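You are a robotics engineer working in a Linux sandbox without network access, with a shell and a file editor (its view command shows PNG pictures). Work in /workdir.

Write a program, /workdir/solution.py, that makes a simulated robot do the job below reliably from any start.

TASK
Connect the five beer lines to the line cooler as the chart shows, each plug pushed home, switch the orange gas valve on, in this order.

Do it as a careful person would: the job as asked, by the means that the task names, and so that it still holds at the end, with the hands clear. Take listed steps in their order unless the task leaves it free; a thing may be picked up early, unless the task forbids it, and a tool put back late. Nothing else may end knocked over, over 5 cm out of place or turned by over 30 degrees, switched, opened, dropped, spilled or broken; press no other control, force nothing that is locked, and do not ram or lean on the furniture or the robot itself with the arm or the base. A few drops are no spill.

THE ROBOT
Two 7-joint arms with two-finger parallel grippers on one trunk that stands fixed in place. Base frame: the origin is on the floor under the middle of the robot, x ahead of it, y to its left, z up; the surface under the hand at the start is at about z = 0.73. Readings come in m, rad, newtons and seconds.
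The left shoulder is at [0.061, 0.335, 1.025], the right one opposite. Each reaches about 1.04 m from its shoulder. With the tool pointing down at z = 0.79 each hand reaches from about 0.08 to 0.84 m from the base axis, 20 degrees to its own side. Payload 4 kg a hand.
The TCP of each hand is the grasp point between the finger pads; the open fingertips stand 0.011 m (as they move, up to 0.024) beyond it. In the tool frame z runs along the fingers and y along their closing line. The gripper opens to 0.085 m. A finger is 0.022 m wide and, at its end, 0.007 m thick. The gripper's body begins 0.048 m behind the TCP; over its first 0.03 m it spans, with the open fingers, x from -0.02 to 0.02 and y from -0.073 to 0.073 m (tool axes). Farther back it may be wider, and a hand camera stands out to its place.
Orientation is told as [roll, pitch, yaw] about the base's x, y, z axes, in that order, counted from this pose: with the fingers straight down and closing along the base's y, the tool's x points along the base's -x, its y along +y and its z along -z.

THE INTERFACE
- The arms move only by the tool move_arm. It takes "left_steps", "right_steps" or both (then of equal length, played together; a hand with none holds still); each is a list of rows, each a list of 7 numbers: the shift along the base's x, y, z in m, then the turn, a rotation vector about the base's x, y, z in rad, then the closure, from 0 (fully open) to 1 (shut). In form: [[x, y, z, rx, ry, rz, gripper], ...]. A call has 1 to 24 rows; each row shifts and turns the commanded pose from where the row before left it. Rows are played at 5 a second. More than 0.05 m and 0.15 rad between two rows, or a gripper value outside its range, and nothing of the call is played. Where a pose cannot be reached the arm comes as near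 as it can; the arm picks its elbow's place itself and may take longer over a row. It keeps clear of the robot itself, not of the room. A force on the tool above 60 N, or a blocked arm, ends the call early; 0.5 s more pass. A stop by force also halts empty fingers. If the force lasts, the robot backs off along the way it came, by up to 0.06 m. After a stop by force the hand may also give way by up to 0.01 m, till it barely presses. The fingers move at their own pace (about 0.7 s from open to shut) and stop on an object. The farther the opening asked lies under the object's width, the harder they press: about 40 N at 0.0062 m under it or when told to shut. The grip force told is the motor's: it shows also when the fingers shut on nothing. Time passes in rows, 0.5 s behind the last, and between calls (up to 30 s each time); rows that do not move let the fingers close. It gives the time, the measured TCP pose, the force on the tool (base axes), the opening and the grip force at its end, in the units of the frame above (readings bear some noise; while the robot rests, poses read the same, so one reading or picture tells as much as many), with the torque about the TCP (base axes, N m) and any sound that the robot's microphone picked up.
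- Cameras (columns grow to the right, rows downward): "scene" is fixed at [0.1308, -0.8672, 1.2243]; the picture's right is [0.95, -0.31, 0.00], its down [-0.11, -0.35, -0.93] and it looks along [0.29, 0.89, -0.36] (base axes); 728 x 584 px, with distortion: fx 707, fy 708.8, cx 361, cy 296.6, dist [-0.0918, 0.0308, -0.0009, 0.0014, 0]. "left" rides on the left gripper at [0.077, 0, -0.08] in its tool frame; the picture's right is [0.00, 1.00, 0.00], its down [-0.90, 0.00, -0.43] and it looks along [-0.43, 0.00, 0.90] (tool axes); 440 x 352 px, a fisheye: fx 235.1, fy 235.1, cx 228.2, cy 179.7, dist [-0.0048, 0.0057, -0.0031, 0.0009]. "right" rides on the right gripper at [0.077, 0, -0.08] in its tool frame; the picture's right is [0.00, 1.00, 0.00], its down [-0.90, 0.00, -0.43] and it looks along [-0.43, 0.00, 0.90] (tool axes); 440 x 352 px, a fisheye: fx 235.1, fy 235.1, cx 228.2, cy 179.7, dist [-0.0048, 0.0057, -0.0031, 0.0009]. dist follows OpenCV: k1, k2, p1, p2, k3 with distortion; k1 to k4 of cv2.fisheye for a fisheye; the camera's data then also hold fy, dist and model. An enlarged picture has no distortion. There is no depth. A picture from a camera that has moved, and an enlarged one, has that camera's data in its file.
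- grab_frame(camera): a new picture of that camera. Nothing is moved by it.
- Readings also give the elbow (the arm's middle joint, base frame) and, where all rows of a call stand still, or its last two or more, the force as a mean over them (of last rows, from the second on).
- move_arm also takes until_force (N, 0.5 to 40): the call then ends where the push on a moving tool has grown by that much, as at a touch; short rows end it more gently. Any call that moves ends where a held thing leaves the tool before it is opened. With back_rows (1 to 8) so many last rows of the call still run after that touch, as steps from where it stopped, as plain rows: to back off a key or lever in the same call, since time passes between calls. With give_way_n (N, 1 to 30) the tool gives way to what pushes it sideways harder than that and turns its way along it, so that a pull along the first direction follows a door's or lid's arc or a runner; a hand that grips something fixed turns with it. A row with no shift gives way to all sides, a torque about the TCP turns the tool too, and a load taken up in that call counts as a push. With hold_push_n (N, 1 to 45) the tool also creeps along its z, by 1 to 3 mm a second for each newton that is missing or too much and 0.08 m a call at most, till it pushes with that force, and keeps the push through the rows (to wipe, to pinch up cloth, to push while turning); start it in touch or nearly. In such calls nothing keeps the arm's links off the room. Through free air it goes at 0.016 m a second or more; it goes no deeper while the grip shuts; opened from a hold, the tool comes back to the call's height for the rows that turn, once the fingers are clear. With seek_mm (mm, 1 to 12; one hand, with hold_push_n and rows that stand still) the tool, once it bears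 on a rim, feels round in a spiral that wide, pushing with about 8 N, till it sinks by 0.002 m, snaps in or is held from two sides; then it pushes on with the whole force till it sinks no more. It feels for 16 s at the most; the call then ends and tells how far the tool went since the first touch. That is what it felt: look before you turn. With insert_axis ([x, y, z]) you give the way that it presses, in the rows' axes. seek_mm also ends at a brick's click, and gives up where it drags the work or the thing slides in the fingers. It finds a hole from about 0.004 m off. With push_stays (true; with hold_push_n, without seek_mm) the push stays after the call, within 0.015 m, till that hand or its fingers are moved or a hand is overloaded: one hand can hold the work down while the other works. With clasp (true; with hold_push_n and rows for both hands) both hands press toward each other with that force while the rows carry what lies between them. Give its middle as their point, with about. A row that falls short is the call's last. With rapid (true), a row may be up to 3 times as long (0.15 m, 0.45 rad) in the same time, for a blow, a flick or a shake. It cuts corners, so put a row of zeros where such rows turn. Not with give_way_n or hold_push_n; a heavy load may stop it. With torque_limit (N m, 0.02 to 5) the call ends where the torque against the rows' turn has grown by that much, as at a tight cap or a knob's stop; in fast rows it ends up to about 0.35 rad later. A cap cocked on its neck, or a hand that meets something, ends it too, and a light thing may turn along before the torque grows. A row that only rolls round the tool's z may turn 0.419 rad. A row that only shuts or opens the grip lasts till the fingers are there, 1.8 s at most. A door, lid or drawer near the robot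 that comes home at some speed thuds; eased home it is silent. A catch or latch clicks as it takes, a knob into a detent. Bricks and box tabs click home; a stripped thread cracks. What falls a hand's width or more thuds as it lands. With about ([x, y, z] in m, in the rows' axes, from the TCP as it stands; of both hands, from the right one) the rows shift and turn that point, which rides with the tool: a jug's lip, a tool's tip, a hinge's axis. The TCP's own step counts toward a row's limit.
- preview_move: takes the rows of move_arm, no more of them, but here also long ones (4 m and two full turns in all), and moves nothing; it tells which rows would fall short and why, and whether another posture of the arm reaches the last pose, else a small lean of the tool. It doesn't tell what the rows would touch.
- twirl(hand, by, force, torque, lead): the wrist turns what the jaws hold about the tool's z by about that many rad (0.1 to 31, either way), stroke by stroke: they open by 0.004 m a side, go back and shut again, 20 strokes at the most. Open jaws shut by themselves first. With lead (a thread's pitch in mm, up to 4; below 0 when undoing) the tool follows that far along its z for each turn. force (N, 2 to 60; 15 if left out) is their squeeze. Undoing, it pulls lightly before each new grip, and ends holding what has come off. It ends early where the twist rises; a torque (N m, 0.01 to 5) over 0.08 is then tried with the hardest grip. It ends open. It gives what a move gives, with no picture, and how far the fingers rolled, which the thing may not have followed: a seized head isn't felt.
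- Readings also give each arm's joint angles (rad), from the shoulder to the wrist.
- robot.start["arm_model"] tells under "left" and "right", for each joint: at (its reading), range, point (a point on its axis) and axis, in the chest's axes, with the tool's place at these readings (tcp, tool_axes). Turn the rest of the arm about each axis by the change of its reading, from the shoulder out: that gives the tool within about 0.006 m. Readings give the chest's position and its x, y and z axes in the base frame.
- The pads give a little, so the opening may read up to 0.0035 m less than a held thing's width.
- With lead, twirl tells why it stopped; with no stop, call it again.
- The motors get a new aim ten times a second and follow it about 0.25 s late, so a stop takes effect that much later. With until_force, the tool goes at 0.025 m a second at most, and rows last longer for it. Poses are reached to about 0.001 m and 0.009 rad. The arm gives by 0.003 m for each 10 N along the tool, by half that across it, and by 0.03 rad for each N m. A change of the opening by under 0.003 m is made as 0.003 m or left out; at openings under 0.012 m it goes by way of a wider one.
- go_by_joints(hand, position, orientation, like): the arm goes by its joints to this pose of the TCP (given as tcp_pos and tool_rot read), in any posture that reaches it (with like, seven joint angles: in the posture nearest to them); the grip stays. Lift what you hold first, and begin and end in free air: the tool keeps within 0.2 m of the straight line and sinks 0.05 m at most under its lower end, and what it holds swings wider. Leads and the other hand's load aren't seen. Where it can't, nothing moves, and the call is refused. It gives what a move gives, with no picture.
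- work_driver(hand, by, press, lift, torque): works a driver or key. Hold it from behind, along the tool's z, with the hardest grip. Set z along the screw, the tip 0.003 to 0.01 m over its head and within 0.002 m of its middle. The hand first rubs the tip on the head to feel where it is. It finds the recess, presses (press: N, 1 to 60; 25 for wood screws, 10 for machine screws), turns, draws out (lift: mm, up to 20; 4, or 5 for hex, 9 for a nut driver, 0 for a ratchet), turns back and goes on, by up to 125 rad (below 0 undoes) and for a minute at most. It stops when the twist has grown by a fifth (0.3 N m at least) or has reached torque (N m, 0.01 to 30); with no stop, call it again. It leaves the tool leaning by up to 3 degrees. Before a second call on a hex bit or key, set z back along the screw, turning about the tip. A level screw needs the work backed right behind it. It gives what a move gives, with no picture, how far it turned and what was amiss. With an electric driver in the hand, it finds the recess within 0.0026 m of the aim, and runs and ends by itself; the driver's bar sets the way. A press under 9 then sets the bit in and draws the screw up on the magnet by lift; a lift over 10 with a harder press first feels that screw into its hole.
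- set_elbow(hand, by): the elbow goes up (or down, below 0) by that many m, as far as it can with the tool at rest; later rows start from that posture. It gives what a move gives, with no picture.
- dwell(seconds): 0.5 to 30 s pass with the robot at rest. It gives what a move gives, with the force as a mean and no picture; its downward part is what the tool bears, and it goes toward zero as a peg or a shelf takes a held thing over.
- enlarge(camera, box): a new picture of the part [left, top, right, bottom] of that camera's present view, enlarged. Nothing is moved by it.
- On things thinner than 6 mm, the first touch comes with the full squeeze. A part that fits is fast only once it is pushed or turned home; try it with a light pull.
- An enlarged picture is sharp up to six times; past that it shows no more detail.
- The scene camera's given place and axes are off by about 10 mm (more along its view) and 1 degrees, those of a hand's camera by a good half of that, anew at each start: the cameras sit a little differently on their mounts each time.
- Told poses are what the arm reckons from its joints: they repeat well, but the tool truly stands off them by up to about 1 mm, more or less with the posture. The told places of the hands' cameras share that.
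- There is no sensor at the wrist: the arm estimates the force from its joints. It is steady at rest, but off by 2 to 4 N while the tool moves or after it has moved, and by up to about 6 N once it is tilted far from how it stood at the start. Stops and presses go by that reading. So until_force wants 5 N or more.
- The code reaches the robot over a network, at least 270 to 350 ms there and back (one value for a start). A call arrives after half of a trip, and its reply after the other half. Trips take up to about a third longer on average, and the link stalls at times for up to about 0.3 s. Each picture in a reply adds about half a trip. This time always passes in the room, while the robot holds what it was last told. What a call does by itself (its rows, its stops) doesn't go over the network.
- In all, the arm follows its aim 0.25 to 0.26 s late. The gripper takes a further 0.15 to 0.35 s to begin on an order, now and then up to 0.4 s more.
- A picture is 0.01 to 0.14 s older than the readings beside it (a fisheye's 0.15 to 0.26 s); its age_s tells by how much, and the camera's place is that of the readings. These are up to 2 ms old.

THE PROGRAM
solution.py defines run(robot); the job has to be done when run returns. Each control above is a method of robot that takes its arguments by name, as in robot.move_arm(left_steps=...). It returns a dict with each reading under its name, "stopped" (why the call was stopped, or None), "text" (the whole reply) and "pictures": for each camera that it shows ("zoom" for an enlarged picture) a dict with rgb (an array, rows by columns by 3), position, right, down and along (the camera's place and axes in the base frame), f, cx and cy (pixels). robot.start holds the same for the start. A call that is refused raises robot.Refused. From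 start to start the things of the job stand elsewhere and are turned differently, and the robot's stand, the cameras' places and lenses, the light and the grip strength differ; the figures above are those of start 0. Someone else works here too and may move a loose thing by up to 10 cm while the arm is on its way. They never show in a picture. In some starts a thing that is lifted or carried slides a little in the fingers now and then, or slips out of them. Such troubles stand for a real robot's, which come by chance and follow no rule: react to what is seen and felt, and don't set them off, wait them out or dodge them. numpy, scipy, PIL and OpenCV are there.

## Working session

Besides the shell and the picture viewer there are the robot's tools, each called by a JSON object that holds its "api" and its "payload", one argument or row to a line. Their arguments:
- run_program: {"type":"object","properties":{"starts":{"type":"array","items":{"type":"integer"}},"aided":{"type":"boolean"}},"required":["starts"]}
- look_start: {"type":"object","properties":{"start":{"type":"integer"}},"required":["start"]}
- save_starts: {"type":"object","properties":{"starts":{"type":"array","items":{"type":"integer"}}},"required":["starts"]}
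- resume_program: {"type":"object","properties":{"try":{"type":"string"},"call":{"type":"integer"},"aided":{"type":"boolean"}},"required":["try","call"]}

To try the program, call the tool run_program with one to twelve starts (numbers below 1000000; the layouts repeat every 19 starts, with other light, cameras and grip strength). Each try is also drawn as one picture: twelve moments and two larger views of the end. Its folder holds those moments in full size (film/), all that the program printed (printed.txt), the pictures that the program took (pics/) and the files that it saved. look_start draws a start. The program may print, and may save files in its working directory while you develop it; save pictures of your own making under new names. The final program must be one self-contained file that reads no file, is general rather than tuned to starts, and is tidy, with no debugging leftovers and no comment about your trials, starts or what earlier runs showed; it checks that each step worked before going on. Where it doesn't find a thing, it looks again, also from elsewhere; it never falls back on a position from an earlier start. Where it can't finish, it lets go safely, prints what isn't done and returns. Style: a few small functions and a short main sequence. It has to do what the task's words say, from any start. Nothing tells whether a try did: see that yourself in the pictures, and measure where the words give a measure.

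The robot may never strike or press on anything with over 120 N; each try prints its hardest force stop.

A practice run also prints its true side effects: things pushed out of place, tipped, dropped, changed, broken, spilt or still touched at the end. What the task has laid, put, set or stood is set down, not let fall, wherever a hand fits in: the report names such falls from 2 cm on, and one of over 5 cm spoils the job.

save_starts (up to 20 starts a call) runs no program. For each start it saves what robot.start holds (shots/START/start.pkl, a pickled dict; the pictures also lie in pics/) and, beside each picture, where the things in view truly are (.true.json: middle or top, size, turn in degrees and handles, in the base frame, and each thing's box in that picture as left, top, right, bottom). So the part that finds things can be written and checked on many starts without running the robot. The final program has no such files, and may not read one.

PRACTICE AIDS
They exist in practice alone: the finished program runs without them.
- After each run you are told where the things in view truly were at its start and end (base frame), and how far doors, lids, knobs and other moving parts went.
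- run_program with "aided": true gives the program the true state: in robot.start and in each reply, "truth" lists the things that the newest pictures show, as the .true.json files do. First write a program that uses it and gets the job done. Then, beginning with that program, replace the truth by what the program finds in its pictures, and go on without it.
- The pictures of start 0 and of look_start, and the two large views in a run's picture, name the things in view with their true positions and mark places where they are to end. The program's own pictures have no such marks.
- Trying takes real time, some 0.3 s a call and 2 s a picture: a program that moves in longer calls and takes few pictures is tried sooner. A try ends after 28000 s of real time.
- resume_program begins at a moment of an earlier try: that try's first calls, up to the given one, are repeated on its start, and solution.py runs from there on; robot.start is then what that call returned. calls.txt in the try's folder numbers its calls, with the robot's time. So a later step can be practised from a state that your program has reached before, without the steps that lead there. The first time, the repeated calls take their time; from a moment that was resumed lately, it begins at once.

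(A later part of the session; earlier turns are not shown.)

```bash
cd /workdir; sed -n 325,374p src/a_base.py; cat src/c_plugs.py
```

```text
        With settle it comes to rest in free air, and later steps count from where it then truly is.
        """
        poses = []
        for start, end in zip((self.aim,) + goals, goals):
            poses += [self.eased(pose) for pose in between(start, end, step)]
        done = self.play(poses + poses[-1:] * (2 * settle), **({"until_force": guard} if guard else {}))
        if settle:
            self.aim = self.pose
        return done and np.linalg.norm(self.pose.at - goals[-1].at) < 0.006

    def rearrange(self, pose):
        """Goes to a pose in free air and takes up a posture with the elbow up and out."""
        turn = Rotation.from_matrix(pose.axes @ FINGERS_DOWN).as_euler("xyz")
        try:
            self.reply = self.robot.go_by_joints(hand=self.name, position=pose.at.tolist(), orientation=turn.tolist(),
                                                 like=list(ELBOW_OUT))
            self.aim = self.pose
        except self.robot.Refused:
            self.move(pose)

    def grip(self, opening):
        self.opening = opening
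        self.play([self.aim] * 3)

    def look(self, target=None, size=0.0):
        """A picture; with a target, one enlarged to about that size around it."""
        if target is None:
            picture = self.robot.grab_frame(camera=self.name)["pictures"][self.name]
            return View(picture, self.pose.axes, self.mount)
        pose, lens = self.pose, self.robot.start["pictures"][self.name]
        seen = (target - pose.at) @ pose.axes - CAMERA_AT - self.mount[:3]
        seen = seen @ np.column_stack([(0, 1, 0), np.cross(CAMERA_LOOKS, (0, 1, 0)), CAMERA_LOOKS])
        out = np.hypot(*seen[:2]) + 1e-9
        pixel = seen[:2] / out * np.arctan2(out, seen[2]) * lens["f"] + (lens["cx"], lens["cy"])
        frame = np.array(lens["rgb"].shape[1::-1])
        half = min(np.arctan2(size / 2, np.linalg.norm(seen)) * lens["f"], frame[1] / 2)
        pixel = np.clip(pixel, half, frame - half)
        box = [int(v) for v in (*(pixel - half), *(pixel + half))]
        picture = self.robot.enlarge(camera=self.name, box=box)["pictures"]["zoom"]
        return View(picture, pose.axes, self.mount, close_up=size < 0.1)


def facing(target, axes, distance):
    """The pose with those axes in which the hand camera looks at the target from that distance."""
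    return Pose(target - axes @ (CAMERA_AT + distance * CAMERA_LOOKS), axes)


def overhead(target, axes, height):
    """The pose with those axes in which the hand camera is that high over the target."""
    return Pose(target + height * UP - axes @ CAMERA_AT, axes)


# ---------------------------------------------------------------- seeing plugs

# Colour on a plug's body and line; none beside them, on its tip or on its collar.
PLUG_STENCIL = ((-12, 12, (0, 3, 5), 1.0), (-30, -24, (0, 1), 0.3), (-12, 12, (11,), -0.3), (-30, -20, (7,), -0.2),
                (19, 31, (0, 2, 5), -0.6), (-19, -17, (0, 2, 4), -0.2))


def hidden(cell, view, point):
    """Whether an obstacle stands between the camera and the point."""
    return clearance(np.linspace(point, view.origin, 150), cell.obstacles).min() < 0.001


def spot_plugs(cell, view, colour):
    """The loose plugs of that colour that the view shows, taken to lie on the counter."""
    (plan, points), (unseen, _) = (view.plan(image, cell.counter + PLUG_RADIUS)
                                   for image in (view.tints[colour], view.others(colour)))
    plugs = []
    for at, yaw, score in matches(plan, unseen, points, PLUG_STENCIL, 0.85):
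        if not hidden(cell, view, at):
            plug, misfit = fit_plug([view], colour, Plug(at, heading(yaw)), np.eye(3), (0.003, 0.003, 0, 0, 0, 0.1))
            DBG.append((colour, plug, score, misfit))  # DEV
            if score - 2 * misfit > 0.78:
                plugs.append(plug)
    return plugs


DBG = []  # DEV
def sketch(plug, origin, rays, blur, bleed):
    """How much of the plug's colour each ray would meet, and where it passes the plug: along it and aside."""
    slant = rays @ plug.axis
    sine = np.sqrt(1 - slant ** 2)
    offset = origin - plug.at
    aside = np.abs(np.cross(rays, plug.axis) @ offset) / sine
    along = (offset @ plug.axis - slant * (rays @ offset)) / sine ** 2
    parts = [(PLUG_FRONT, PLUG_TIP, 0.004, 0), (-PLUG_FRONT, PLUG_FRONT, 0.97 * PLUG_RADIUS, 1),
             (PLUG_COLLAR, -PLUG_FRONT, 0.005, 0), (PLUG_COLLAR - 0.01, PLUG_COLLAR, LINE_RADIUS, 1)]
    parts.sort(key=lambda part: -max(part[0] - offset @ plug.axis, offset @ plug.axis - part[1]))
    colour = np.zeros(len(rays))
    for first, last, radius, coloured in parts:
        chord = np.abs(slant) * np.sqrt(np.maximum(radius ** 2 - aside ** 2, 0))
        inside = np.minimum(radius - aside, np.minimum(along - first, last - along) * sine + chord)
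        colour += (coloured - colour) * np.clip(0.5 + (inside + (2 * coloured - 1) * bleed) / blur, 0, 1)
    return colour, along, aside


def fit_plug(views, colour, guess, axes, spread, strip=PLUG_RADIUS + 0.002):
    """The plug that best explains the views, and how ill it does so (0 to 1).

    It may differ from the guess by about spread: three shifts along the columns of axes, then three turns about them.
    Only what lies within strip of its axis counts.
    """
    def varied(values):
        change = values[:6] * spread
        return Plug(guess.at + axes @ change[:3], Rotation.from_rotvec(axes @ change[3:]).apply(guess.axis))

    def misses(values):
        found = [(sketch(varied(values), origin, rays, blur, 0.0002 * values[6])[0] - seen) * weights * 0.6
                 for origin, rays, seen, weights in samples]
        return np.concatenate([*found, values])

    images, values = [np.dstack([view.tints[colour], view.others(colour)]) for view in views], np.zeros(7)
    for blur in (0.005, 0.0025, 0.0012):
        plug, samples = varied(values), []
        for view, image in zip(views, images):
            across = unit(np.cross(plug.axis, plug.at - view.origin))
            points = grid(plug.at, across, unit(np.cross(plug.at - view.origin, across)), 0.028, 0.07, 0.0005)
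            own, other = np.moveaxis(view.warp(image, points), -1, 0)
            clear = 1 - cv2.dilate(other, np.ones((5, 5)))
            seen, share = (cv2.GaussianBlur(layer, (0, 0), blur / 0.002).ravel() for layer in (own * clear, clear))
            rays = unit(points.reshape(-1, 3) - view.origin)
            _, along, aside = sketch(plug, view.origin, rays, blur, 0)
            near = (aside < strip) & (along > PLUG_COLLAR - 0.004) & (along < PLUG_TIP + 0.003)
            samples.append((view.origin, rays[near], (seen / (share + 1e-3))[near], clear.ravel()[near]))
        result = optimize.least_squares(misses, values, max_nfev=25)
        values = result.x
    weights = np.concatenate([sample[3] for sample in samples])
    return varied(values), np.abs(result.fun[:-7]).sum() / 0.6 / weights.sum() if weights.mean() > 0.3 else 1.0


def locate_plug(cell, views, colour, plug):
    """The plug, so far known from the first view alone, as both views show it; or None.

    It may lie flat, on top of lines, or nose down with its tail held up by its own line.
    """
    ray = (views[0].origin - plug.at) / (views[0].origin - plug.at)[2]
    best, least, floor = None, 0.13, cell.counter + PLUG_RADIUS
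    for lift, droop in ((0, 0), (0.005, 0.25), (0.012, 0.55), (0.01, 0), (0.019, 0.9), (0.022, 0.2)):
        guess = Plug(plug.at + lift * ray, unit(plug.axis - np.tan(droop) * ray))
        fit, misfit = fit_plug(views, colour, guess, level_axes(yaw_of(guess.axis)), (0.003, 0.002, 0.001, 0, 0.03, 0.05))
        print('MISFIT2', lift, droop, round(misfit, 3), _pl(fit), _err(fit, colour))  # DEV
        if misfit < least and fit.at[2] > floor - 0.002:
            best, least = Plug(np.r_[fit.at[:2], max(fit.at[2], floor)], fit.axis), misfit - 0.01
    return best


def sight_plugs(cell, view):
    """The loose plugs that the view shows, by colour; the cell remembers where they were."""
    plugs = {colour: spot_plugs(cell, view, colour) for colour in COLOURS}
    cell.last_seen.update({colour: np.mean([plug.at for plug in found], 0) for colour, found in plugs.items() if found})
    return plugs


def trace_line(cell, view, colour, plug, steps=26):
    """Places along the plug's line, 0.01 m apart, each pointing the way to the plug.

    The best few hundred paths are followed side by side, which bridges the stretches where the line is covered.
    """
    image = cv2.GaussianBlur(view.tints[colour] + 0.4 * view.others(colour), (0, 0), 1.0)
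    tail = plug.at + np.outer((PLUG_COLLAR, PLUG_COLLAR - 0.01), plug.axis)
    start, onward = view.on_plane(view.project(tail), (cell.counter + LINE_RADIUS) * UP, UP)
    turns, paths = np.linspace(-0.7, 0.7, 15), np.array([[start, start + 1e-4 * unit(onward - start)]])
    scores, peaks, best, most = np.zeros(1), np.zeros(1), paths[0], 0
    while len(paths) and paths.shape[1] < steps + 2:
        yaws = yaw_of((paths[:, -1] - paths[:, -2]).T)[:, None] + turns
        strides = 0.01 * np.stack([np.cos(yaws), np.sin(yaws), 0 * yaws], -1)
        ends = paths[:, -1:] + strides
        seen = np.mean([view.warp(image, ends - k * strides) for k in (0, 0.33, 0.67)], 0)
        fresh = np.linalg.norm(ends[:, :, None] - paths[:, None], axis=-1).min(-1) > 0.006
        totals = (scores[:, None] + seen * fresh - 0.4 - 0.7 * turns ** 2).ravel()
        order = np.argsort(-totals)
        order = order[totals[order] > peaks[order // len(turns)] - 2.0]
        cells = np.round(np.c_[ends.reshape(-1, 3)[order] / 0.003, yaws.ravel()[order] / 0.25])
        order = order[np.sort(np.unique(cells, axis=0, return_index=True)[1])[:200]]
        paths = np.concatenate([paths[order // len(turns)], ends.reshape(-1, 1, 3)[order]], 1)
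        scores, peaks = totals[order], np.maximum(peaks[order // len(turns)], totals[order])
        if len(paths) and scores[0] > most:
            best, most = paths[0], scores[0]
    return [Plug(at, unit(nearer - farther)) for nearer, at, farther in zip(best[1:], best[2:], best[3:])]


def centre_on_line(view, colour, place):
    """The place moved sideways to where the view shows the line, which may hang in the air."""
    strip = grid(place.at, np.cross(UP, place.axis), place.axis, 0.04, 0.016, 0.001)
    shown = ndimage.gaussian_filter1d(view.warp(view.tints[colour], strip).mean(0), 1.5)
    middle = strip[len(strip) // 2]
    return Plug(middle[np.argmax(shown - 15 * np.linalg.norm(middle - place.at, axis=1))], place.axis)


def crowding(views, colour, points):
    """How surely something of that colour is at each point of a grid: some view shows it and none sees through it."""
    shown, free = [], []
    for view in views:
        ray = (points - view.origin) @ view.tool_axes
        past_fingers = ray[..., 2] * (CAMERA_AT[0] - 0.011) > -ray[..., 0] * (FINGERTIP - CAMERA_AT[2])
        shown.append(view.warp(view.tints[colour], points) * past_fingers)
        free.append(view.warp(1 - view.tints[colour], points) * past_fingers)
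    return np.minimum(np.max(shown, 0), 1 - np.max(free, 0))
```

```bash
cd /workdir; sed -n 1,330p src/d_moves.py
```

```text
# ---------------------------------------------------------------- holding a plug

Grasp = namedtuple("Grasp", "cost pose")


class Landing(namedtuple("Landing", "cost shift side gap retreat", defaults=(0, 0, 0, WIDE_GAP, 0))):
    """A way to a grasp: down at the side, across just over the plug, down beside it, and along it by the shift.

    The retreat then draws the plug out from under the lines that lie across it.
    """

    def poses(self, grasp):
        down = shifted(grasp, self.shift)
        return shifted(hover(down, 0.0175), self.side), hover(down, 0.0175), down


def hover(pose, height=0.075):
    return shifted(pose, -height * pose.axes[:, 2])


def in_hand(pose, held):
    """Where a plug that is given in tool axes is when the hand has that pose."""
    return Plug(pose.at + pose.axes @ held.at, pose.axes @ held.axis)


def as_held(pose, plug):
    """The plug in tool axes, once the fingers have closed on it in that pose."""
    return Plug((plug.at - pose.at) @ pose.axes * (1, 0, 1), unit(plug.axis @ pose.axes * (1, 0, 1)))


def tipped(held, by):
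    """The held plug, turned about its tip so that it calls for that much more lean of the hand."""
    axis = unit(held.axis + (0, 0, by))
    return Plug(held.at + PLUG_TIP * (held.axis - axis), axis)


def holding(held, plug, roll):
    """The hand's pose that brings the held plug to the place of that level one."""
    axes = attitude(yaw_of(plug.axis), roll, np.arcsin(held.axis[2]), flipped=held.axis[0] > 0)
    return Pose(plug.at - axes @ held.at, axes)


def home_pose(cell, socket, held):
    """The pose, rolled as little as the arm allows, that has the held plug home in the socket; or None."""
    inward = socket.row.inward
    for roll in sorted(np.linspace(-0.6, 0.6, 13), key=abs):
        home = holding(held, socket.plug(), roll)
        if cell.left.reaches(shifted(home, -(STAGE + 0.004) * inward), shifted(home, 0.03 * inward)):
            if cell.room([home], 2 * PLUG_RADIUS) > 0.001:
                return home
    return None


def grasp_pose(cell, plug, flipped, roll, lean):
    """The pose that takes the plug as deep as the counter allows; None if the pads would not get round it."""
    axes = attitude(yaw_of(plug.axis), roll, lean + np.arcsin(plug.axis[2]), flipped)
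    middle = plug.at + (GRIP_AT + 0.02 * max(lean - 0.35, 0)) * plug.axis
    corner = np.abs(axes[2, :2]) @ (0.011, NARROW_GAP / 2 + 0.007)
    bite = min(0.005, (middle[2] - cell.counter - 0.0005 - corner) / -axes[2, 2])
    return Pose(middle - (FINGERTIP - bite) * axes[:, 2], axes) if bite + 0.0055 * abs(axes[2, 0]) > -0.0005 else None


def feasible(cell, pose):
    way = [pose, hover(pose, 0.035), hover(pose)]
    return cell.left.turns_to(pose) and cell.left.reaches(*way) and cell.room(way, WIDE_GAP) > 0.003


def plan_grasp(cell, socket, plug):
    """The best way to take the plug such that it can go into the socket, even if it tips a little; or None."""
    options = [(abs(roll) + abs(lean - 0.35) + 0.3 * flipped, flipped, roll, lean) for flipped, roll, lean
               in itertools.product((False, True), (0, 0.09, -0.09), (0.28, 0.35, 0.39, 0.46, 0.57, 0.68))]
    for cost, *stance in sorted(options):
        pose = grasp_pose(cell, plug, *stance)
        if pose and feasible(cell, pose):
            if all(home_pose(cell, socket, tipped(as_held(pose, plug), by)) for by in (0, -0.04)):
                return Grasp(cost, pose)
    return None


def plan_hold(cell, place):
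    """The best way to take hold of a plug or a line just to pull it, or None."""
    options = [(abs(skew) + abs(roll) + 0.5 * abs(lean), skew, flipped, roll, lean) for skew, flipped, roll, lean
               in itertools.product((0, 0.25, -0.25, 0.5, -0.5), (False, True), np.linspace(-0.45, 0.45, 11), (0, 0.2, -0.2))]
    for cost, skew, *stance in sorted(options):
        pose = grasp_pose(cell, Plug(place.at, heading(yaw_of(place.axis) + skew)), *stance)
        if pose and feasible(cell, pose):
            return Grasp(cost, pose)
    return None


def obstruction(cell, views, colour, plug, pose, neighbours):
    """Places round the plug (along it, aside), and how surely something lies there or hangs over them.

    Over is meant the way that the fingers come.
    """
    along, aside = (part.ravel() for part in np.meshgrid(np.arange(-0.06, 0.05, 0.002), np.arange(-0.054, 0.055, 0.002)))
    floor = plug.at + np.c_[along, aside] @ level_axes(yaw_of(plug.axis)).T[:2]
    heights = np.arange(0.002, 0.056, 0.003)
    points = floor + (cell.counter + heights - plug.at[2])[:, None, None] * pose.axes[:, 2] / pose.axes[2, 2]
    taken = np.max([crowding(views, name, points) * ((name != colour) | (np.abs(aside) > 0.011)) for name in COLOURS], 0)
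    boxes = [Box(other.at + 0.005 * other.axis, level_axes(yaw_of(other.axis)), np.array([0.026, 0.006, 0.02]))
             for other in neighbours if np.linalg.norm((other.at - plug.at)[:2]) > 0.012]
    lying = np.maximum(taken[heights < 0.016].max(0), clearance(floor, boxes) < 0)
    return along, aside, lying, taken[heights > 0.018].max(0)


def landings(cell, views, colour, plug, pose, neighbours):
    """Ways to bring the fingers down beside the plug, best first."""
    along, aside, lying, hanging = obstruction(cell, views, colour, plug, pose, neighbours)
    ahead, left, _ = level_axes(yaw_of(plug.axis)).T
    gaps = (WIDE_GAP, NARROW_GAP) if abs(pose.axes[2, 1]) < 0.05 else (NARROW_GAP,)
    crossings = along[(np.maximum(lying, hanging) > 0.5) & (np.abs(aside) < 0.0135)]
    found = []
    for shift, side in itertools.product((0, -0.012, -0.024, -0.036, 0.012, 0.024, 0.036), (0, 0.03, -0.03)):
        retreat = np.max(PLUG_TIP + 0.012 - crossings[crossings > shift], initial=0)
        way = Landing(0, shift * ahead, side * left, WIDE_GAP, -min(retreat, 0.06) * ahead)
        if (shift or side) and not all(feasible(cell, other) for other in way.poses(pose)):
            continue
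        beside = np.abs(along - GRIP_AT - shift) < 0.0125
        for gap in gaps:
            cost = (2 * lying[beside & (np.abs(np.abs(aside) - gap / 2 - 0.0035) < 0.004)].mean()
                    + 3 * hanging[beside & (np.abs(aside - side) < gap / 2 + 0.008)].mean()
                    + 3 * abs(shift) + 4 * abs(side) + 0.03 * np.sign(shift) ** 2 + 0.02 * (shift > 0)
                    + 0.02 * (gap == NARROW_GAP))
            found.append(way._replace(cost=cost, gap=gap))
    return sorted(found, key=lambda way: way.cost)


def seize(cell, pose, landing):
    """Goes that way to the pose and closes. True if it got there and the fingers closed on something."""
    hand, (entry, over, down) = cell.left, landing.poses(pose)
    hand.opening = landing.gap
    cell.travel(hand, hover(entry, 0.04))
    if not hand.move(entry, over, down, guard=7, step=0.004) and np.linalg.norm(hand.pose.at - down.at) > 0.005:
        return False
    if np.any(landing.shift):
        hand.move(at_height(pose, max(pose.at[2], hand.pose.at[2]) + 0.0005), guard=10)
    if np.linalg.norm(hand.pose.at - pose.at) > 0.0055:
        return False
    hand.grip(0)
    return hand.gap > 0.001


def holds_plug(hand):
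    return 0.012 < hand.gap < 0.0172


def measure_held(pose, view, colour, held):
    """The held plug as the view shows it, or as it was if that is unclear; None if it is gone or has slid too far."""
    plug = in_hand(pose, held)
    axes = np.column_stack([plug.axis, pose.axes[:, 1], np.cross(plug.axis, pose.axes[:, 1])])
    fits = [fit_plug([view], colour, Plug(plug.at + slip * plug.axis, plug.axis), axes,
                     (0.003, 0.001, 0.0014, 0, 0.05, 0), 0.005) for slip in (0, 0.008, -0.008)]
    seen, misfit = min(fits, key=lambda fit: fit[1] + 2 * np.linalg.norm(fit[0].at - plug.at))
    print('SLID', np.round(1000 * (seen.at - plug.at) @ axes, 1), _err(seen, colour), 'misfit', [round(float(f[1]), 3) for f in fits])  # DEV
    if misfit > 0.3 or (misfit < 0.2 and (np.abs((seen.at - plug.at) @ axes) > (0.004, 0.003, 0.003)).any()):
        return None
    return Plug((seen.at - pose.at) @ pose.axes, seen.axis @ pose.axes) if misfit < 0.15 else held


def let_go(cell):
    """Opens as wide as there is room for and draws the fingers back."""
    hand = cell.left
    hand.grip(0.04 if cell.room([hand.pose], 0.04) > 0.002 else WIDE_GAP)
    hand.move(hover(hand.aim, 0.05), settle=True)


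# ---------------------------------------------------------------- moving a plug to a better place

def on_counter(cell, back, side):
    """The place that far in front of the cooler's ports and to their left."""
    return cell.cooler.middle - back * cell.cooler.inward + side * cell.cooler.left - SOCKET_HEIGHT * UP


def before_sockets(cell, point):
    """How far the point is in front of the sockets."""
    return (cell.cooler.middle - point) @ cell.cooler.inward


def look_down(cell, place, turn=0):
    """Brings the left hand's camera high over the place; turn picks one of several ways to stand."""
    unwind(cell)
    poses = [cell.left.eased(overhead(place, attitude(cell.cooler.yaw + yaw, lean=-0.15), height))
             for height in (0.3, 0.38) for yaw in np.roll((1.3, 2.4, 0.3), turn)]
    cell.travel(cell.left, next((pose for pose in poses if cell.room([pose]) > 0.015), ready(cell.left)))


def failures(cell, place, within=0.025):
    """How often the hand has come away empty from there."""
    return sum(np.linalg.norm((miss - place.at)[:2]) < within for miss in cell.misses)


def dragged(plug, hold, way):
    """Where the plug goes when it, or its line, is held at that point and shifted that way."""
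    tether, lead = (plug.at - hold) * (1, 1, 0), (plug.at - hold - way) * (1, 1, 0)
    if np.linalg.norm(tether) < 0.05:
        return Plug(plug.at + way, plug.axis)
    return Plug(plug.at - max(np.linalg.norm(lead) - np.linalg.norm(tether), 0) * unit(lead), unit(lead))


def choose_pull(cell, socket, view, plug, line, pose):
    """The shift of a hand in that pose that brings the plug to a clear place where it can be taken; or None."""
    colours, others, options = view.others(None), view.others(socket.colour), []
    hold = at_height(shifted(pose, FINGERTIP * pose.axes[:, 2]), plug.at[2]).at
    anchors = [other.hole for other in cell.filled if other.colour == socket.colour]
    for reach, bearing in itertools.product((0.06, 0.09, 0.13, 0.18), np.linspace(-np.pi, np.pi, 16, endpoint=False)):
        way = reach * heading(yaw_of(plug.axis) + bearing)
        end = dragged(plug, hold, way)
        patch = grid(end.at, *level_axes(yaw_of(end.axis)).T[:2], 0.06, 0.05, 0.002)
        foreign = np.min([np.linalg.norm((patch - place.at)[..., :2], axis=-1) for place in [plug, *line]], 0) > 0.01
        lane = grid(hold + way / 2, *level_axes(yaw_of(way)).T[:2], reach + 0.02, 0.03, 0.002)
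        clutter = ((view.warp(colours, patch) * foreign).mean() + 0.5 * view.warp(others, lane).mean()
                   + 0.2 * (1 - view.warp(np.ones_like(colours), patch).mean()))
        stretch = sum(np.linalg.norm(hold + way - at) + np.linalg.norm(hold - plug.at) - 0.38 for at in anchors)
        back = before_sockets(cell, end.at)
        if 0.04 < back < 0.22 and np.linalg.norm(end.at - plug.at) > 0.045:
            options.append((0.4 * reach + 0.02 * np.cos(bearing) + 0.4 * clutter + max(0.1 - back, 0) + max(stretch, 0)
                            + 0.03 * failures(cell, end), way))
    best, most = None, 0
    for _, way in sorted(options, key=lambda option: option[0]):
        if feasible(cell, shifted(pose, way)) and cell.room(between(pose, shifted(pose, way), 0.02)) > 0.001:
            takeable = sum(bool(plan_grasp(cell, socket, dragged(plug, hold, k * way))) for k in (0.6, 1))
            if takeable == 2:
                return way
            if takeable + 1 > most:
                best, most = way, takeable + 1
    return best


def pull(cell, colour, plug, way):
    """Shifts what the hand holds, the plug or its line, that way and just clear of the counter."""
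    hand, start = cell.left, cell.left.pose
    print('PULL', plug.at, np.round(angles_of(start.axes), 2), way)  # DEV
    hand.move(shifted(start, 0.004 * UP), shifted(start, way + 0.004 * UP), guard=10)
    cell.last_seen[colour] = dragged(plug, start.at, hand.pose.at - start.at).at


def lay_down(cell, socket, held):
    """Sets the plug that the hand holds, however poorly, down in a clear place, and lets go."""
    hand, colour = cell.left, socket.colour
    if hand.gap > 0.001:
        out = max(0.09 - before_sockets(cell, in_hand(hand.aim, held).at), 0) * (hand.aim.at[2] > cell.counter + 0.045)
        hand.move(shifted(hand.aim, -out * cell.cooler.inward), guard=12)
        view, seen = hand.look(), in_hand(hand.pose, held)
        plug = Plug(np.r_[seen.at[:2], cell.counter + PLUG_RADIUS], heading(yaw_of(seen.axis)))
        way = choose_pull(cell, socket, view, plug, trace_line(cell, view, colour, seen), hand.pose)
        if way is not None:
            pull(cell, colour, plug, way)
        hand.move(at_height(hand.aim, cell.counter + 0.028), guard=7)
    cell.last_seen[colour] = hand.pose.at - FINGERTIP * UP
    let_go(cell)


def holds_along(cell, view, colour, places, neighbours):
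    """Those of the places, on a plug and then along its line, that can be held, with their poses; best first."""
    options = []
    for number, place in enumerate(places):
        to_edge = COUNTER_DEPTH - before_sockets(cell, place.at)
        if to_edge > -0.005 and (hold := plan_hold(cell, place)):
            across = hold.pose.axes[:, 0]
            place = Plug(place.at, heading(yaw_of(across * np.sign(across @ place.axis))))
            landing = landings(cell, [view], colour, place, hold.pose, neighbours if number else [])[0]
            cost = hold.cost + landing.cost + 0.04 * number + 0.4 * failures(cell, place, 0.012)
            options.append((cost + 20 * max(0.015 - to_edge, 0), place, hold.pose))
    return [option[1:] for option in sorted(options, key=lambda option: option[0])]


def pull_clear(cell, socket, view, plug, line, neighbours):
    """Pulls a plug that can't be taken where it lies to a better place, by its body or else by its line."""
    hand, colour = cell.left, socket.colour
    for place, pose in holds_along(cell, view, colour, [plug, *line[1::2]], neighbours):
        if (way := choose_pull(cell, socket, view, plug, line, pose)) is not None:
            cell.travel(hand, hover(pose))
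            views = [view, hand.look(place.at, 0.15)]
            centred = centre_on_line(views[1], colour, place)
            pose = shifted(pose, centred.at - place.at)
            print('HOLD', place.at, np.round(1000 * (centred.at - place.at)))  # DEV
            if feasible(cell, pose) and seize(cell, pose, landings(cell, views, colour, centred, pose, neighbours)[0]):
                pull(cell, colour, plug, way)
            let_go(cell)
            cell.misses.append(place.at)
            return
    print('NOTE no hold', len(line))  # DEV


def free_plug(cell, socket, plug, neighbours, turn):
    """Looks for the line of a plug that lies badly, at either of its ends, and pulls the plug clear."""
    look_down(cell, plug.at - 0.05 * plug.axis - 0.05 * cell.cooler.inward, turn)
    view = cell.left.look(plug.at - 0.06 * plug.axis, 0.48)
    ends = [(end, trace_line(cell, view, socket.colour, end)) for end in (plug, Plug(plug.at, -plug.axis))]
    pull_clear(cell, socket, view, *ends[len(ends[0][1]) < 4 < len(ends[1][1])], neighbours)


def fetch_end(cell, socket, turn):
    """Follows a line from its connected plug to where it goes out of sight, and pulls that end into the open."""
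    for other in [other for other in cell.filled if other.colour == socket.colour]:
        look_down(cell, other.hole - 0.14 * other.row.inward - SOCKET_HEIGHT * UP, turn)
        view = cell.left.look()
        line = [Plug(place.at, -place.axis) for place in trace_line(cell, view, socket.colour, other.plug(), 64)[::-1]]
        print('NOTE fetch', len(line), line and line[0].at)  # DEV
        if len(line) > 12:
            pull_clear(cell, socket, view, Plug(line[0].at + 0.005 * UP, line[0].axis), line[3:-8][:25], [])


# ---------------------------------------------------------------- taking a plug from the counter

def difficulty(cell, socket, view, plug, neighbours):
    """What it would cost to take that plug."""
    grasp = plan_grasp(cell, socket, plug)
    cost = grasp.cost + landings(cell, [view], socket.colour, plug, grasp.pose, neighbours)[0].cost if grasp else 0.15
    return cost + 0.2 * failures(cell, plug, 0.012)


def choose_plug(cell, socket, view, plugs, neighbours):
    """Of a line's two plugs, one that is easy to take and whose way to the socket doesn't cross the other's line."""
    passed = np.mean([(plug.at - socket.hole) @ socket.row.left for plug in plugs]) > 0
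    return min(plugs, key=lambda plug: difficulty(cell, socket, view, plug, neighbours)
               + (5 if passed else -5) * before_sockets(cell, plug.at))


def find_plug(cell, socket, turn):
    """Looks down on the counter, first where the line was last seen, for a loose plug for the socket.

    Gives it, the view and all loose plugs in that; or None.
    """
    places = [on_counter(cell, back, side) for back, side in
              ((0.13, -0.25), (0.13, -0.05), (0.13, 0.15), (0.13, -0.43), (0.13, 0.3), (0.04, -0.15), (0.04, 0.1))]
    if socket.colour in cell.last_seen:
```

```bash
cd /workdir; sed -n 330,600p src/d_moves.py; cat src/e_valve.py src/m_main.py src/dev.py
```

```text
    if socket.colour in cell.last_seen:
        places.sort(key=lambda place: np.linalg.norm(place - cell.last_seen[socket.colour]))
        places.insert(0, np.r_[cell.last_seen[socket.colour][:2], cell.counter])
    for place in places:
        look_down(cell, place, turn)
        for target in (place, None):
            view = cell.left.look(target, 0.36)
            plugs = sight_plugs(cell, view)
            if plugs[socket.colour]:
                neighbours = sum(plugs.values(), [])
                return choose_plug(cell, socket, view, plugs[socket.colour], neighbours), view, neighbours
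    return None


def close_in(cell, socket, plug, view):
    """Hovers over the plug and measures it from two views. Gives it, its grasp and those views, or None."""
    hand, colour = cell.left, socket.colour
    for _ in range(3):
        grasp = plan_grasp(cell, socket, plug)
        if not grasp or not cell.travel(hand, hover(grasp.pose)):
            return None
        views = [view, hand.look(plug.at, 0.15)]
        if located := locate_plug(cell, views, colour, plug):
            grasp = plan_grasp(cell, socket, located)
            return grasp and (located, grasp, views)
        seen = spot_plugs(cell, views[1], colour)
        if not seen:
            return None
        plug, view = min(seen, key=lambda other: np.linalg.norm(other.at - plug.at)), views[1]
    return None


def pick_up(cell, socket, plug, pose, landing):
    """Takes the plug in that pose. Gives it in the tool's axes; a poor hold only moves it to a better place."""
    hand = cell.left
    if not seize(cell, pose, landing):
        return let_go(cell)
    held = as_held(hand.pose, plug)
    if not (holds_plug(hand) and measure_held(hand.pose, hand.look(plug.at, 0.09), socket.colour, held)):
        return lay_down(cell, socket, held)
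    drawn = shifted(hand.aim, landing.retreat + 0.003 * UP)
    if np.any(landing.retreat) and feasible(cell, drawn):
        hand.move(shifted(hand.aim, 0.003 * UP), drawn, guard=10)
    return held


def take_plug(cell, socket, attempt):
    """Takes a loose plug for the socket. Gives it in the tool's axes, or None if the hand is empty again."""
    cell.left.opening = WIDE_GAP
    found = find_plug(cell, socket, attempt // 2)
    if not found:
        return fetch_end(cell, socket, attempt)
    plug, overview, neighbours = found
    tries, held = failures(cell, plug), None
    closer = tries % 3 < 2 and close_in(cell, socket, plug, overview)
    ways = landings(cell, closer[2], socket.colour, closer[0], closer[1].pose, neighbours) if closer else []
    print('WAYS', [(round(float(w.cost), 2), round(float(w.shift @ plug.axis), 3), round(float(np.cross(plug.axis, w.side)[2]), 3), w.gap, round(float(np.linalg.norm(w.retreat)), 3)) for w in ways[:4]])  # DEV
    if ways and (ways[0].cost < 0.35 or tries % 3):
        held = pick_up(cell, socket, closer[0], closer[1].pose, ways[tries // 2 % len(ways)])
    elif ways or tries or not plan_grasp(cell, socket, plug):
        free_plug(cell, socket, plug, neighbours, tries)
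    if not held:
        cell.misses.append(plug.at)
    return held


# ---------------------------------------------------------------- connecting a plug

def carry(cell, socket, held, home):
    """Brings the held plug, low and along the front of the units, before the socket. True on arrival.

    If a line catches on the way, it goes back.
    """
    hand, inward = cell.left, socket.row.inward
    height = cell.counter + CARRY_HEIGHT
    start = in_hand(hand.pose, held).at
    lifted = shifted(hand.aim, (height - start[2]) * UP)
    back = min(0.0, (socket.hole - start) @ inward - LANE) * inward
    turned = holding(held, Plug(np.r_[(start + back)[:2], height], inward), 0)
    before = shifted(home, (PLUG_FRONT - LANE) * inward + (height - socket.hole[2]) * UP)
    if hand.move(lifted, shifted(lifted, back), turned, before, shifted(home, -STAGE * inward), guard=12, settle=True):
        return True
    if holds_plug(hand) and hand.reply["stopped"]:
        hand.move(shifted(lifted, back), guard=15)
    return False


def see_hole(view, socket):
    """Where the view shows the socket's hole; its surveyed place if it is hidden."""
    spots = dark_spots(view, 2 * HOLE_RADIUS * view.focal[0] / np.linalg.norm(socket.hole - view.origin))
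    seen = [point for point in view.on_plane(spots, socket.hole, socket.row.inward)
            if np.linalg.norm(point - socket.hole) < 0.003]
    return seen[0] if seen else socket.hole


def take_aim(cell, socket, held):
    """The pose that has the plug home, by a picture of the hole and of the plug in the hand; or None."""
    view = cell.left.look(socket.plug(STAGE - 0.008).at, 0.09)
    held = measure_held(cell.left.pose, view, socket.colour, held)
    for by in (0, 0.03, -0.03, 0.06) if held else ():
        if home := home_pose(cell, socket, tipped(held, by)):
            print('HOLE', np.round(1000 * (see_hole(view, socket) - socket.hole), 1), by)  # DEV
            return shifted(home, see_hole(view, socket) - socket.hole)
    return None


def enter(hand, home, inward):
    """Puts the plug's tip into the hole, feeling for it if need be. True if it is in."""
    hand.move(shifted(home, -0.019 * inward), guard=7)
    if holds_plug(hand):
        hand.move(shifted(home, -0.009 * inward), guard=7, step=0.002)
    if holds_plug(hand) and (home.at - hand.pose.at) @ inward > 0.012:
        print('RIM', np.round(1000 * (hand.pose.at - home.at), 1))  # DEV
        hand.play([hand.aim] * 2, hold_push_n=9, seek_mm=5, insert_axis=inward.tolist())
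    return holds_plug(hand) and (home.at - hand.pose.at) @ inward < 0.012


def push_home(hand, inward, rest):
    """Pushes harder step by step, giving way sideways, until the plug snaps in; then eases off. True if it did."""
    for _ in range(9):
        force = hand.force - rest
        if "snap" in hand.reply["text"] or not holds_plug(hand) or force @ inward < -42:
            break
        if not hand.play([shifted(hand.aim, 0.004 * inward + 0.0005 * (force - (force @ inward) * inward))]):
            break
    snapped = "snap" in hand.reply["text"]
    if snapped:
        hand.play([shifted(hand.aim, 0.003 * inward)])
    print('PUSHED', hand.force - rest, force, snapped)  # DEV
    hand.play([hand.pose] * 2)
    return snapped


def plug_in(cell, socket, held):
    """Carries the held plug to the socket, pushes it in and lets go. True if it snapped home."""
    hand, inward = cell.left, socket.row.inward
    home = home_pose(cell, socket, held)
    if home and carry(cell, socket, held, home) and (home := take_aim(cell, socket, held)):
        rest = hand.force
        if enter(hand, home, inward) or not holds_plug(hand):
            snapped = push_home(hand, inward, rest)
            let_go(cell)
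            cell.filled.add(socket)
            if not snapped:
                cell.last_seen[socket.colour] = home.at
            return snapped
    lay_down(cell, socket, held)
    return False


def shortfall(socket, plug):
    """How far the plug is short of home."""
    return (socket.plug().at - plug.at) @ socket.row.inward if plug else np.inf


def seated_plug(views, socket):
    """The plug that the views show in the socket, or None. It takes two to tell one that isn't home."""
    axes, drooping = level_axes(socket.row.yaw), heading(socket.row.yaw, 0.19)
    plug, misfit = fit_plug(views[-1:], socket.colour, socket.plug(), axes, (0.004, 0.001, 0.0002, 0, 0.01, 0.01), 0.005)
    print('HOME', socket.colour, np.round(1000 * (plug.at - socket.plug().at), 1), [round(float(misfit), 3)])  # DEV
    if misfit < 0.17 and abs(shortfall(socket, plug)) < HOME_WITHIN:
        return plug
    if len(views) < 2:
        return None
    guesses = socket.plug(0.003), Plug(socket.hole - (PLUG_FRONT + 0.011) * drooping, drooping)
    plug, misfit = min((fit_plug(views[-2:], socket.colour, guess, axes, (0.004, 0.001, 0.0003, 0, turn, turn), 0.005)
                        for guess, turn in zip(guesses, (0.02, 0.06))), key=lambda fit: fit[1])
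    print('HOME', socket.colour, np.round(1000 * (plug.at - socket.plug().at), 1), [round(float(misfit), 3), 2])  # DEV
    return plug if misfit < 0.17 and plug.at[2] > socket.hole[2] - 0.012 else None


def sight_socket(cell, socket):
    """The plug in the socket, from as many sides as it takes to see it; or None."""
    views = []
    unwind(cell)
    for yaw, lean in ((0, 0.15), (0.7, 0.15), (-0.6, 0.3), (0, 0.6)):
        pose = cell.left.eased(facing(socket.plug().at, attitude(socket.row.yaw + yaw, lean=lean), 0.21))
        if cell.room([pose], cell.left.opening) > 0.005 and cell.travel(cell.left, pose):
            views.append(cell.left.look(socket.plug().at, 0.09))
            if plug := seated_plug(views, socket):
                return plug
    return None


def push_again(cell, socket, plug):
    """Takes hold of a plug that sits in its socket and pushes it on, or puts it in anew. True if it snapped home."""
    hand, snapped = cell.left, False
    cell.filled.discard(socket)
    home = home_pose(cell, socket, as_held(grasp_pose(cell, plug, False, 0, 0.39), plug))
    if home:
        pose = grasp_pose(cell, plug, False, angles_of(home.axes)[1], 0.39)
        if seize(cell, pose, Landing()) and holds_plug(hand):
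            if shortfall(socket, plug) > 0.006 and hand.move(shifted(pose, -0.025 * plug.axis), guard=10):
                return plug_in(cell, socket, as_held(pose, plug))
            snapped = push_home(hand, socket.row.inward, hand.force)
        let_go(cell)
    cell.filled.add(socket)
    return snapped


def connect(cell, socket):
    """Gets a plug of the socket's colour home in it, whatever it holds at first."""
    cell.misses.clear()
    for attempt in range(16):
        plug = sight_socket(cell, socket) if socket in cell.filled else None
        if not plug:
            cell.filled.discard(socket)
            held = take_plug(cell, socket, attempt)
            if held and plug_in(cell, socket, held):
                return
        elif shortfall(socket, plug) < HOME_WITHIN or push_again(cell, socket, plug):
            return
    raise CannotFinish(f"the {socket.colour} line could not be connected")


def far_socket_first(sockets, plugs):
    """A line's sockets in the order that draws the line out, so that its spring doesn't shove the second plug about."""
    middle = np.mean([plug.at - LINE_LENGTH / 4 * plug.axis for plug in plugs] or [sockets[1].hole], 0)
    return sorted(sockets, key=lambda socket: -np.linalg.norm(socket.hole - middle))


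def cover(sockets, places):
    """How much the line between these sockets will be in the way of plugs at those places.

    It counts most close to the sockets, and near the counter's edge, where the line could push a plug off.
    """
    span, turn = sockets[1].hole - sockets[0].hole, np.linspace(0, np.pi, 40)
    back = 0.42 * np.sqrt(LINE_LENGTH ** 2 - span @ span) * np.sin(turn)
    course = sockets[0].hole + np.outer(1 - np.cos(turn), span / 2) - np.outer(back, sockets[0].row.inward)
    weight = 1 + 6 * np.exp(-back / 0.05) + 12 * np.exp((back - COUNTER_DEPTH) / 0.05)
    return sum(np.max(weight * np.exp(-np.square((course - at)[:, :2] / 0.06).sum(1))) for at in places)


def plan_order(lines, plugs):
    """All sockets, in the order in which the connected lines least cover the plugs that are still loose."""
    ends = {colour: far_socket_first(sockets, plugs[colour]) for colour, sockets in lines.items()}
    places = {colour: [at for plug in plugs[colour] for at in (plug.at, towed(plug.at, ends[colour][0]))]
              for colour in lines}
    order = min(itertools.permutations(lines), key=lambda colours: sum(
        cover(lines[first], places[later]) for first, later in itertools.combinations(colours, 2)))
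    return [socket for colour in order for socket in ends[colour]]


def towed(at, socket):
    """Where a plug that lies there comes to lie when the other end of its line is taken to the socket."""
    way = (socket.plug(0.06).at - at) * (1, 1, 0)
    return at + unit(way) * max(np.linalg.norm(way) - 0.85 * LINE_LENGTH, 0)


def connect_lines(cell, lines):
    plugs = dict.fromkeys(lines, [])
    for side in (0.15, -0.25):
        look_down(cell, on_counter(cell, 0.14, side))
        seen = sight_plugs(cell, cell.left.look())
        plugs = {colour: max(plugs[colour], seen[colour], key=len) for colour in lines}
    for socket in plan_order(lines, plugs):
        print('=== SOCKET', socket.colour, socket.hole)  # DEV
        connect(cell, socket)


def check_lines(cell, lines):
    """Looks at every socket, and mends what is amiss, until all ten plugs are seen to be home."""
    sockets = sorted(itertools.chain(*lines.values()), key=lambda socket: -socket.hole[1])
    for _ in range(3):
        amiss = [socket for socket in sockets if shortfall(socket, sight_socket(cell, socket)) > HOME_WITHIN]
        if not amiss:
            return
        for socket in amiss:
            print('=== AMISS', socket.colour, socket.hole)  # DEV
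            connect(cell, socket)
    raise CannotFinish("not every plug stays home")


# ---------------------------------------------------------------- the gas valve

Valve = namedtuple("Valve", "pivot yaw")
HANDLE_STENCIL = ((-32, 32, (0, 3, 6), 1.0), (-32, 32, (14, 18), -0.6), (40, 46, (0, 3, 6), -0.4),
                  (-46, -40, (0, 3, 6), -0.4))


def warmth(view):
    """For each pixel, from 0 to 1, how surely it is orange or brass, also where glare has bleached it."""
    red, green, blue = np.moveaxis(view.rgb, -1, 0)
    warm = np.minimum(red - blue, 5 * (green - blue))
    return np.clip((warm - 0.12 * red - 12) / 20, 0, 1) * (red > 0.85 * green)


def spot_handle(cell, view):
    """The middle and the yaw (either way along it) of the top of the orange handle, or None."""
    def misses(values):
        inside = (HANDLE_LENGTH / 2, HANDLE_WIDTH / 2) - np.abs((places - values[:2]) @ level_axes(values[2])[:2, :2])
        return np.clip(0.5 + inside.min(1) / 0.004, 0, 1) - seen

    plan, points = view.plan(warmth(view), cell.counter + HANDLE_TOP)
    plan = cv2.morphologyEx(plan, cv2.MORPH_CLOSE, cv2.getStructuringElement(cv2.MORPH_ELLIPSE, (13, 13)))
    for at, yaw, _ in matches(plan, 0, points, HANDLE_STENCIL, 0.75):
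        if clearance(at, cell.units) > 0.03:
            near = np.linalg.norm(points - at, axis=-1) < 0.045
            places, seen = points[near][:, :2], cv2.GaussianBlur(plan, (0, 0), 1.0)[near]
            x, y, yaw = optimize.least_squares(misses, [at[0], at[1], yaw], x_scale=(1, 1, 30)).x
            return np.array([x, y, at[2]]), yaw
    return None


def sight_handle(cell, near):
    """The handle as seen from straight above, or else from a little aside, out of the glare; or None."""
    for back, side in ((0, 0), (0, 0.07), (0.07, 0), (0, -0.07)):
        over = near - back * cell.rail.inward + side * cell.rail.left
        cell.travel(cell.right, overhead(over, attitude(cell.rail.yaw - 0.8, lean=-0.15), 0.25))
        if handle := spot_handle(cell, cell.right.look(near, 0.2)):
            return handle
    return None


def find_valve(cell):
    """Looks for the handle beside the rail; its pivot is at the end that has the brass post under it."""
    hand, row = cell.right, cell.rail
    for back, side in ((0.1, -0.22), (0.15, -0.35), (0.15, -0.05), (0.05, -0.3), (0.15, 0.15)):
        place = row.middle - back * row.inward + side * row.left
        cell.travel(hand, facing(place, attitude(row.yaw, lean=0.15), 0.3))
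        view = hand.look(place, 0.4)
        handle = spot_handle(cell, view)
        handle = handle and sight_handle(cell, handle[0])
        if handle:
            ends = [Valve(handle[0] - (HANDLE_LENGTH / 2 - HANDLE_HEEL) * heading(yaw), yaw)
                    for yaw in (handle[1], handle[1] + np.pi)]
            posts = [view.warp(warmth(view), grid(end.pivot - 0.042 * UP, row.left, UP, 0.014, 0.02, 0.001)).mean()
                     for end in ends]
            print('POSTS', posts)  # DEV
            if abs(posts[0] - posts[1]) > 0.1:
                return ends[np.argmax(posts)]
    raise CannotFinish("the gas valve was not found")


def on_handle(cell, yaw):
    """The pose that holds the handle when it points that way."""
    return Pose(cell.valve.pivot + 0.042 * heading(yaw) + (FINGERTIP - 0.013) * UP, attitude(yaw + np.pi))


def swing_handle(cell, aim, goal):
    """Swings the held handle from that yaw to the goal, making up for what the arm gives; then eases off."""
    hand = cell.right
    for _ in range(4):
        lag = (goal - yaw_of(hand.pose.at - cell.valve.pivot) + np.pi) % (2 * np.pi) - np.pi
        print('LAG', lag, hand.reply['right_ft_torque'])  # DEV
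        yaws = np.linspace(aim, aim + lag, int(abs(lag) / 0.08) + 2)[1:]
        if lag < 0.01 or not hand.play([on_handle(cell, yaw) for yaw in yaws]):
            break
        aim += lag
    hand.play([hand.pose] * 2)


def switch_on(cell):
    """Turns the handle a quarter turn to the left, toward ON, until it is seen to stand there."""
    hand, on = cell.right, cell.valve.yaw + np.pi / 2
    unwind(cell)
    cell.travel(cell.left, ready(cell.left))
    for _ in range(5):
        handle = sight_handle(cell, cell.valve.pivot + 0.015 * heading(on - np.pi / 4))
        if not handle:
            raise CannotFinish("the gas valve's handle can't be seen")
        to_go = (on - handle[1] + np.pi / 4) % np.pi - np.pi / 4
        print('LEFT', to_go)  # DEV
        if to_go < 0.06:
            return
        hand.opening = 0.036
        cell.travel(hand, hover(on_handle(cell, on - to_go), 0.04))
        if hand.move(on_handle(cell, on - to_go), guard=7):
            hand.grip(0)
            if abs(hand.gap - HANDLE_WIDTH) < 0.005:
                swing_handle(cell, on - to_go, on + 0.02)
        hand.grip(0.036)
        hand.move(hover(hand.aim, 0.05), settle=True)
    raise CannotFinish("the gas valve is not on")


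def run(robot):
    cell = Cell(robot)
    try:
        survey(cell)
        lines = read_chart(cell)
        connect_lines(cell, lines)
        check_lines(cell, lines)
        switch_on(cell)
        print('SUCCESS')
    except CannotFinish as e:
        print('FAILED', e)
    unwind(cell)
    cell.travel(cell.left, ready(cell.left))
    park(cell)


# ---- development tracing
import pickle as _pk, sys as _sys, re as _re
np.set_printoptions(precision=4, suppress=True, linewidth=200)
_N = [0]
_T = {'truth': {}}
_look, _play, _rearrange = Hand.look, Hand.play, Hand.rearrange
def _who():
    f = _sys._getframe(2)
    while f.f_code.co_name in ('move', 'travel', 'grip', 'play', '<lambda>', 'g'): f = f.f_back
    return f.f_code.co_name
_cinit = Cell.__init__
def _cinit2(self, robot): _cinit(self, robot); _T['cell'] = self
Cell.__init__ = _cinit2
def _state():
    c = _T['cell']
    if c.rail is None or c.cooler is None: return None
    return dict(rows=[(r.middle, r.yaw, r.pitch) for r in (c.cooler, c.rail)], fixtures=[tuple(b) for b in c.fixtures], filled=[(s.row is c.rail, s.number, s.colour) for s in c.filled], shoulders=[h.shoulder for h in c.hands], mounts=[h.mount for h in c.hands], valve=c.valve and tuple(c.valve), last_seen=dict(c.last_seen))
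def _look2(self, *a, **k):
    v = _look(self, *a, **k); _N[0] += 1
    name = f'v{_N[0]:03d}_{_who()}'; v.name = name
    _pk.dump(dict(picture=v.picture, tool=v.tool_axes, mount=self.mount, hand=self.name, pose=tuple(self.pose), gap=self.gap, truth=_T.get('last'), cell=_state()), open(name + '.pkl', 'wb'))
    print('  PIC', name, 'call', _T.get('n'))
    return v
def _swivel(self):
    p = self.pose; a = unit(p.at - WRIST * p.axes[:, 2] - self.shoulder); up = unit(UP - a * a[2]); v = np.array(self.reply[self.name + '_elbow']) - self.shoulder
    return round(float(np.arctan2(v @ np.cross(up, a) * np.sign(self.shoulder[1]), v @ up)), 2)
def _say(self, who, n, goal):
    l = self.reply
    extra = '|'.join(x for x in l['text'].split('\n') if not x.startswith(('time', 'left_', 'right_', 'chest', 'left joints', 'right joints', 'stopped', 'stops so far')))
    print(f"   m{_T.get('n')} {l['time']} {who} {self.name[0]} n{n}", self.pose.at, np.round(angles_of(self.pose.axes), 2), 'e', np.round(1000 * (self.pose.at - goal.at), 1), 'F', self.force, self.gap, 'sw', _swivel(self), np.round(l[self.name + '_joint angles'], 1) if who in ('rearrange', 'find_plug', 'carry', 'close_in') else '', (l['stopped'] or '')[:90], extra[:260])
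def _play2(self, poses, **k):
    r = _play(self, poses, **k); _say(self, _who(), len(poses), poses[-1]); return r
def _rearrange2(self, pose):
    _rearrange(self, pose); _say(self, 'rearrange', 0, pose)
Hand.look, Hand.play, Hand.rearrange = _look2, _play2, _rearrange2
class _R:
    def __init__(s, r): s._r = r; _T['n'] = 0
    def __getattr__(s, k):
        v = getattr(s._r, k)
        if k in ('start', 'Refused'): return v
        def call(**kw):
            try: rep = v(**kw)
            except s._r.Refused as e: print('REFUSED', k, e); raise
            _T['n'] += 1
            if rep.get('truth') and rep.get('pictures'): _T['last'] = rep['truth']
            return rep
        return call
def _trace(name, show=lambda r, *a: r):
    f = globals()[name]
    def g(*a, **k):
        r = f(*a, **k); print(' ', name, '->', show(r, *a)); return r
    globals()[name] = g
def _err(plug, colour):
    t = [x for x in _T.get('last') or [] if x['name'] == colour + ' plug']
    if not t: return ''
    x = min(t, key=lambda x: np.linalg.norm(plug.at + .005 * plug.axis - x['centre']))
    return f"err {np.round(1000 * (plug.at + .005 * plug.axis - x['centre']), 1)} tilt {x.get('tilt')}"
def _pl(p): return f"{p.at} yaw {np.degrees(yaw_of(p.axis)):.0f} rise {np.degrees(np.arcsin(p.axis[2])):.1f}"
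_trace('find_plug', lambda r, cell, s, *a: r and _pl(r[0]) + ' ' + _err(r[0], s.colour))
_trace('close_in', lambda r, cell, s, *a: r and _pl(r[0]) + ' ' + _err(r[0], s.colour) + f' grasp {np.round(angles_of(r[1].pose.axes), 2)}')
_trace('seize', lambda r, *a: r)
_trace('measure_held', lambda r, pose, view, colour, held, *a: r and f"{r.at} lean {np.arcsin(r.axis[2]):.3f} d {np.round(1000 * (r.at - held.at), 1)} {np.arcsin(r.axis[2]) - np.arcsin(held.axis[2]):.3f} " + _err(in_hand(pose, r), colour))
_trace('find_valve', lambda r, *a: (r, [(t['pivot'], t['now']) for t in _T.get('last') or [] if 'valve' in t['name']]))
_trace('spot_handle')
_run = run
import builtins as _b
_LOG = []
def print(*a):
    _LOG.append(' '.join(str(x) for x in a))
def run(robot):
    if 'arm_model' in robot.start: _pk.dump(dict(arm_model=robot.start['arm_model'], pictures={h: dict(f=p['f'], cx=p['cx'], cy=p['cy'], shape=p['rgb'].shape) for h, p in robot.start['pictures'].items()}), open('start_info.pkl', 'wb'))
    try: _run(_R(robot))
    finally:
        open('log.txt', 'w').write('\n'.join(_LOG) + '\n')
        _b.print('\n'.join([l[:150] for l in _LOG if l.startswith(('FAILED', 'SUCCESS', 'REFUSED', '=== AMISS', 'Not done'))]))
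        _b.print('takes', sum(l.startswith('  find_plug') for l in _LOG), 'rims', sum(l.startswith('RIM') for l in _LOG), 'heard', [h for l in _LOG for h in _re.findall(r'heard: ([a-z, ]+)', l) if h.strip() != 'snap'])
```

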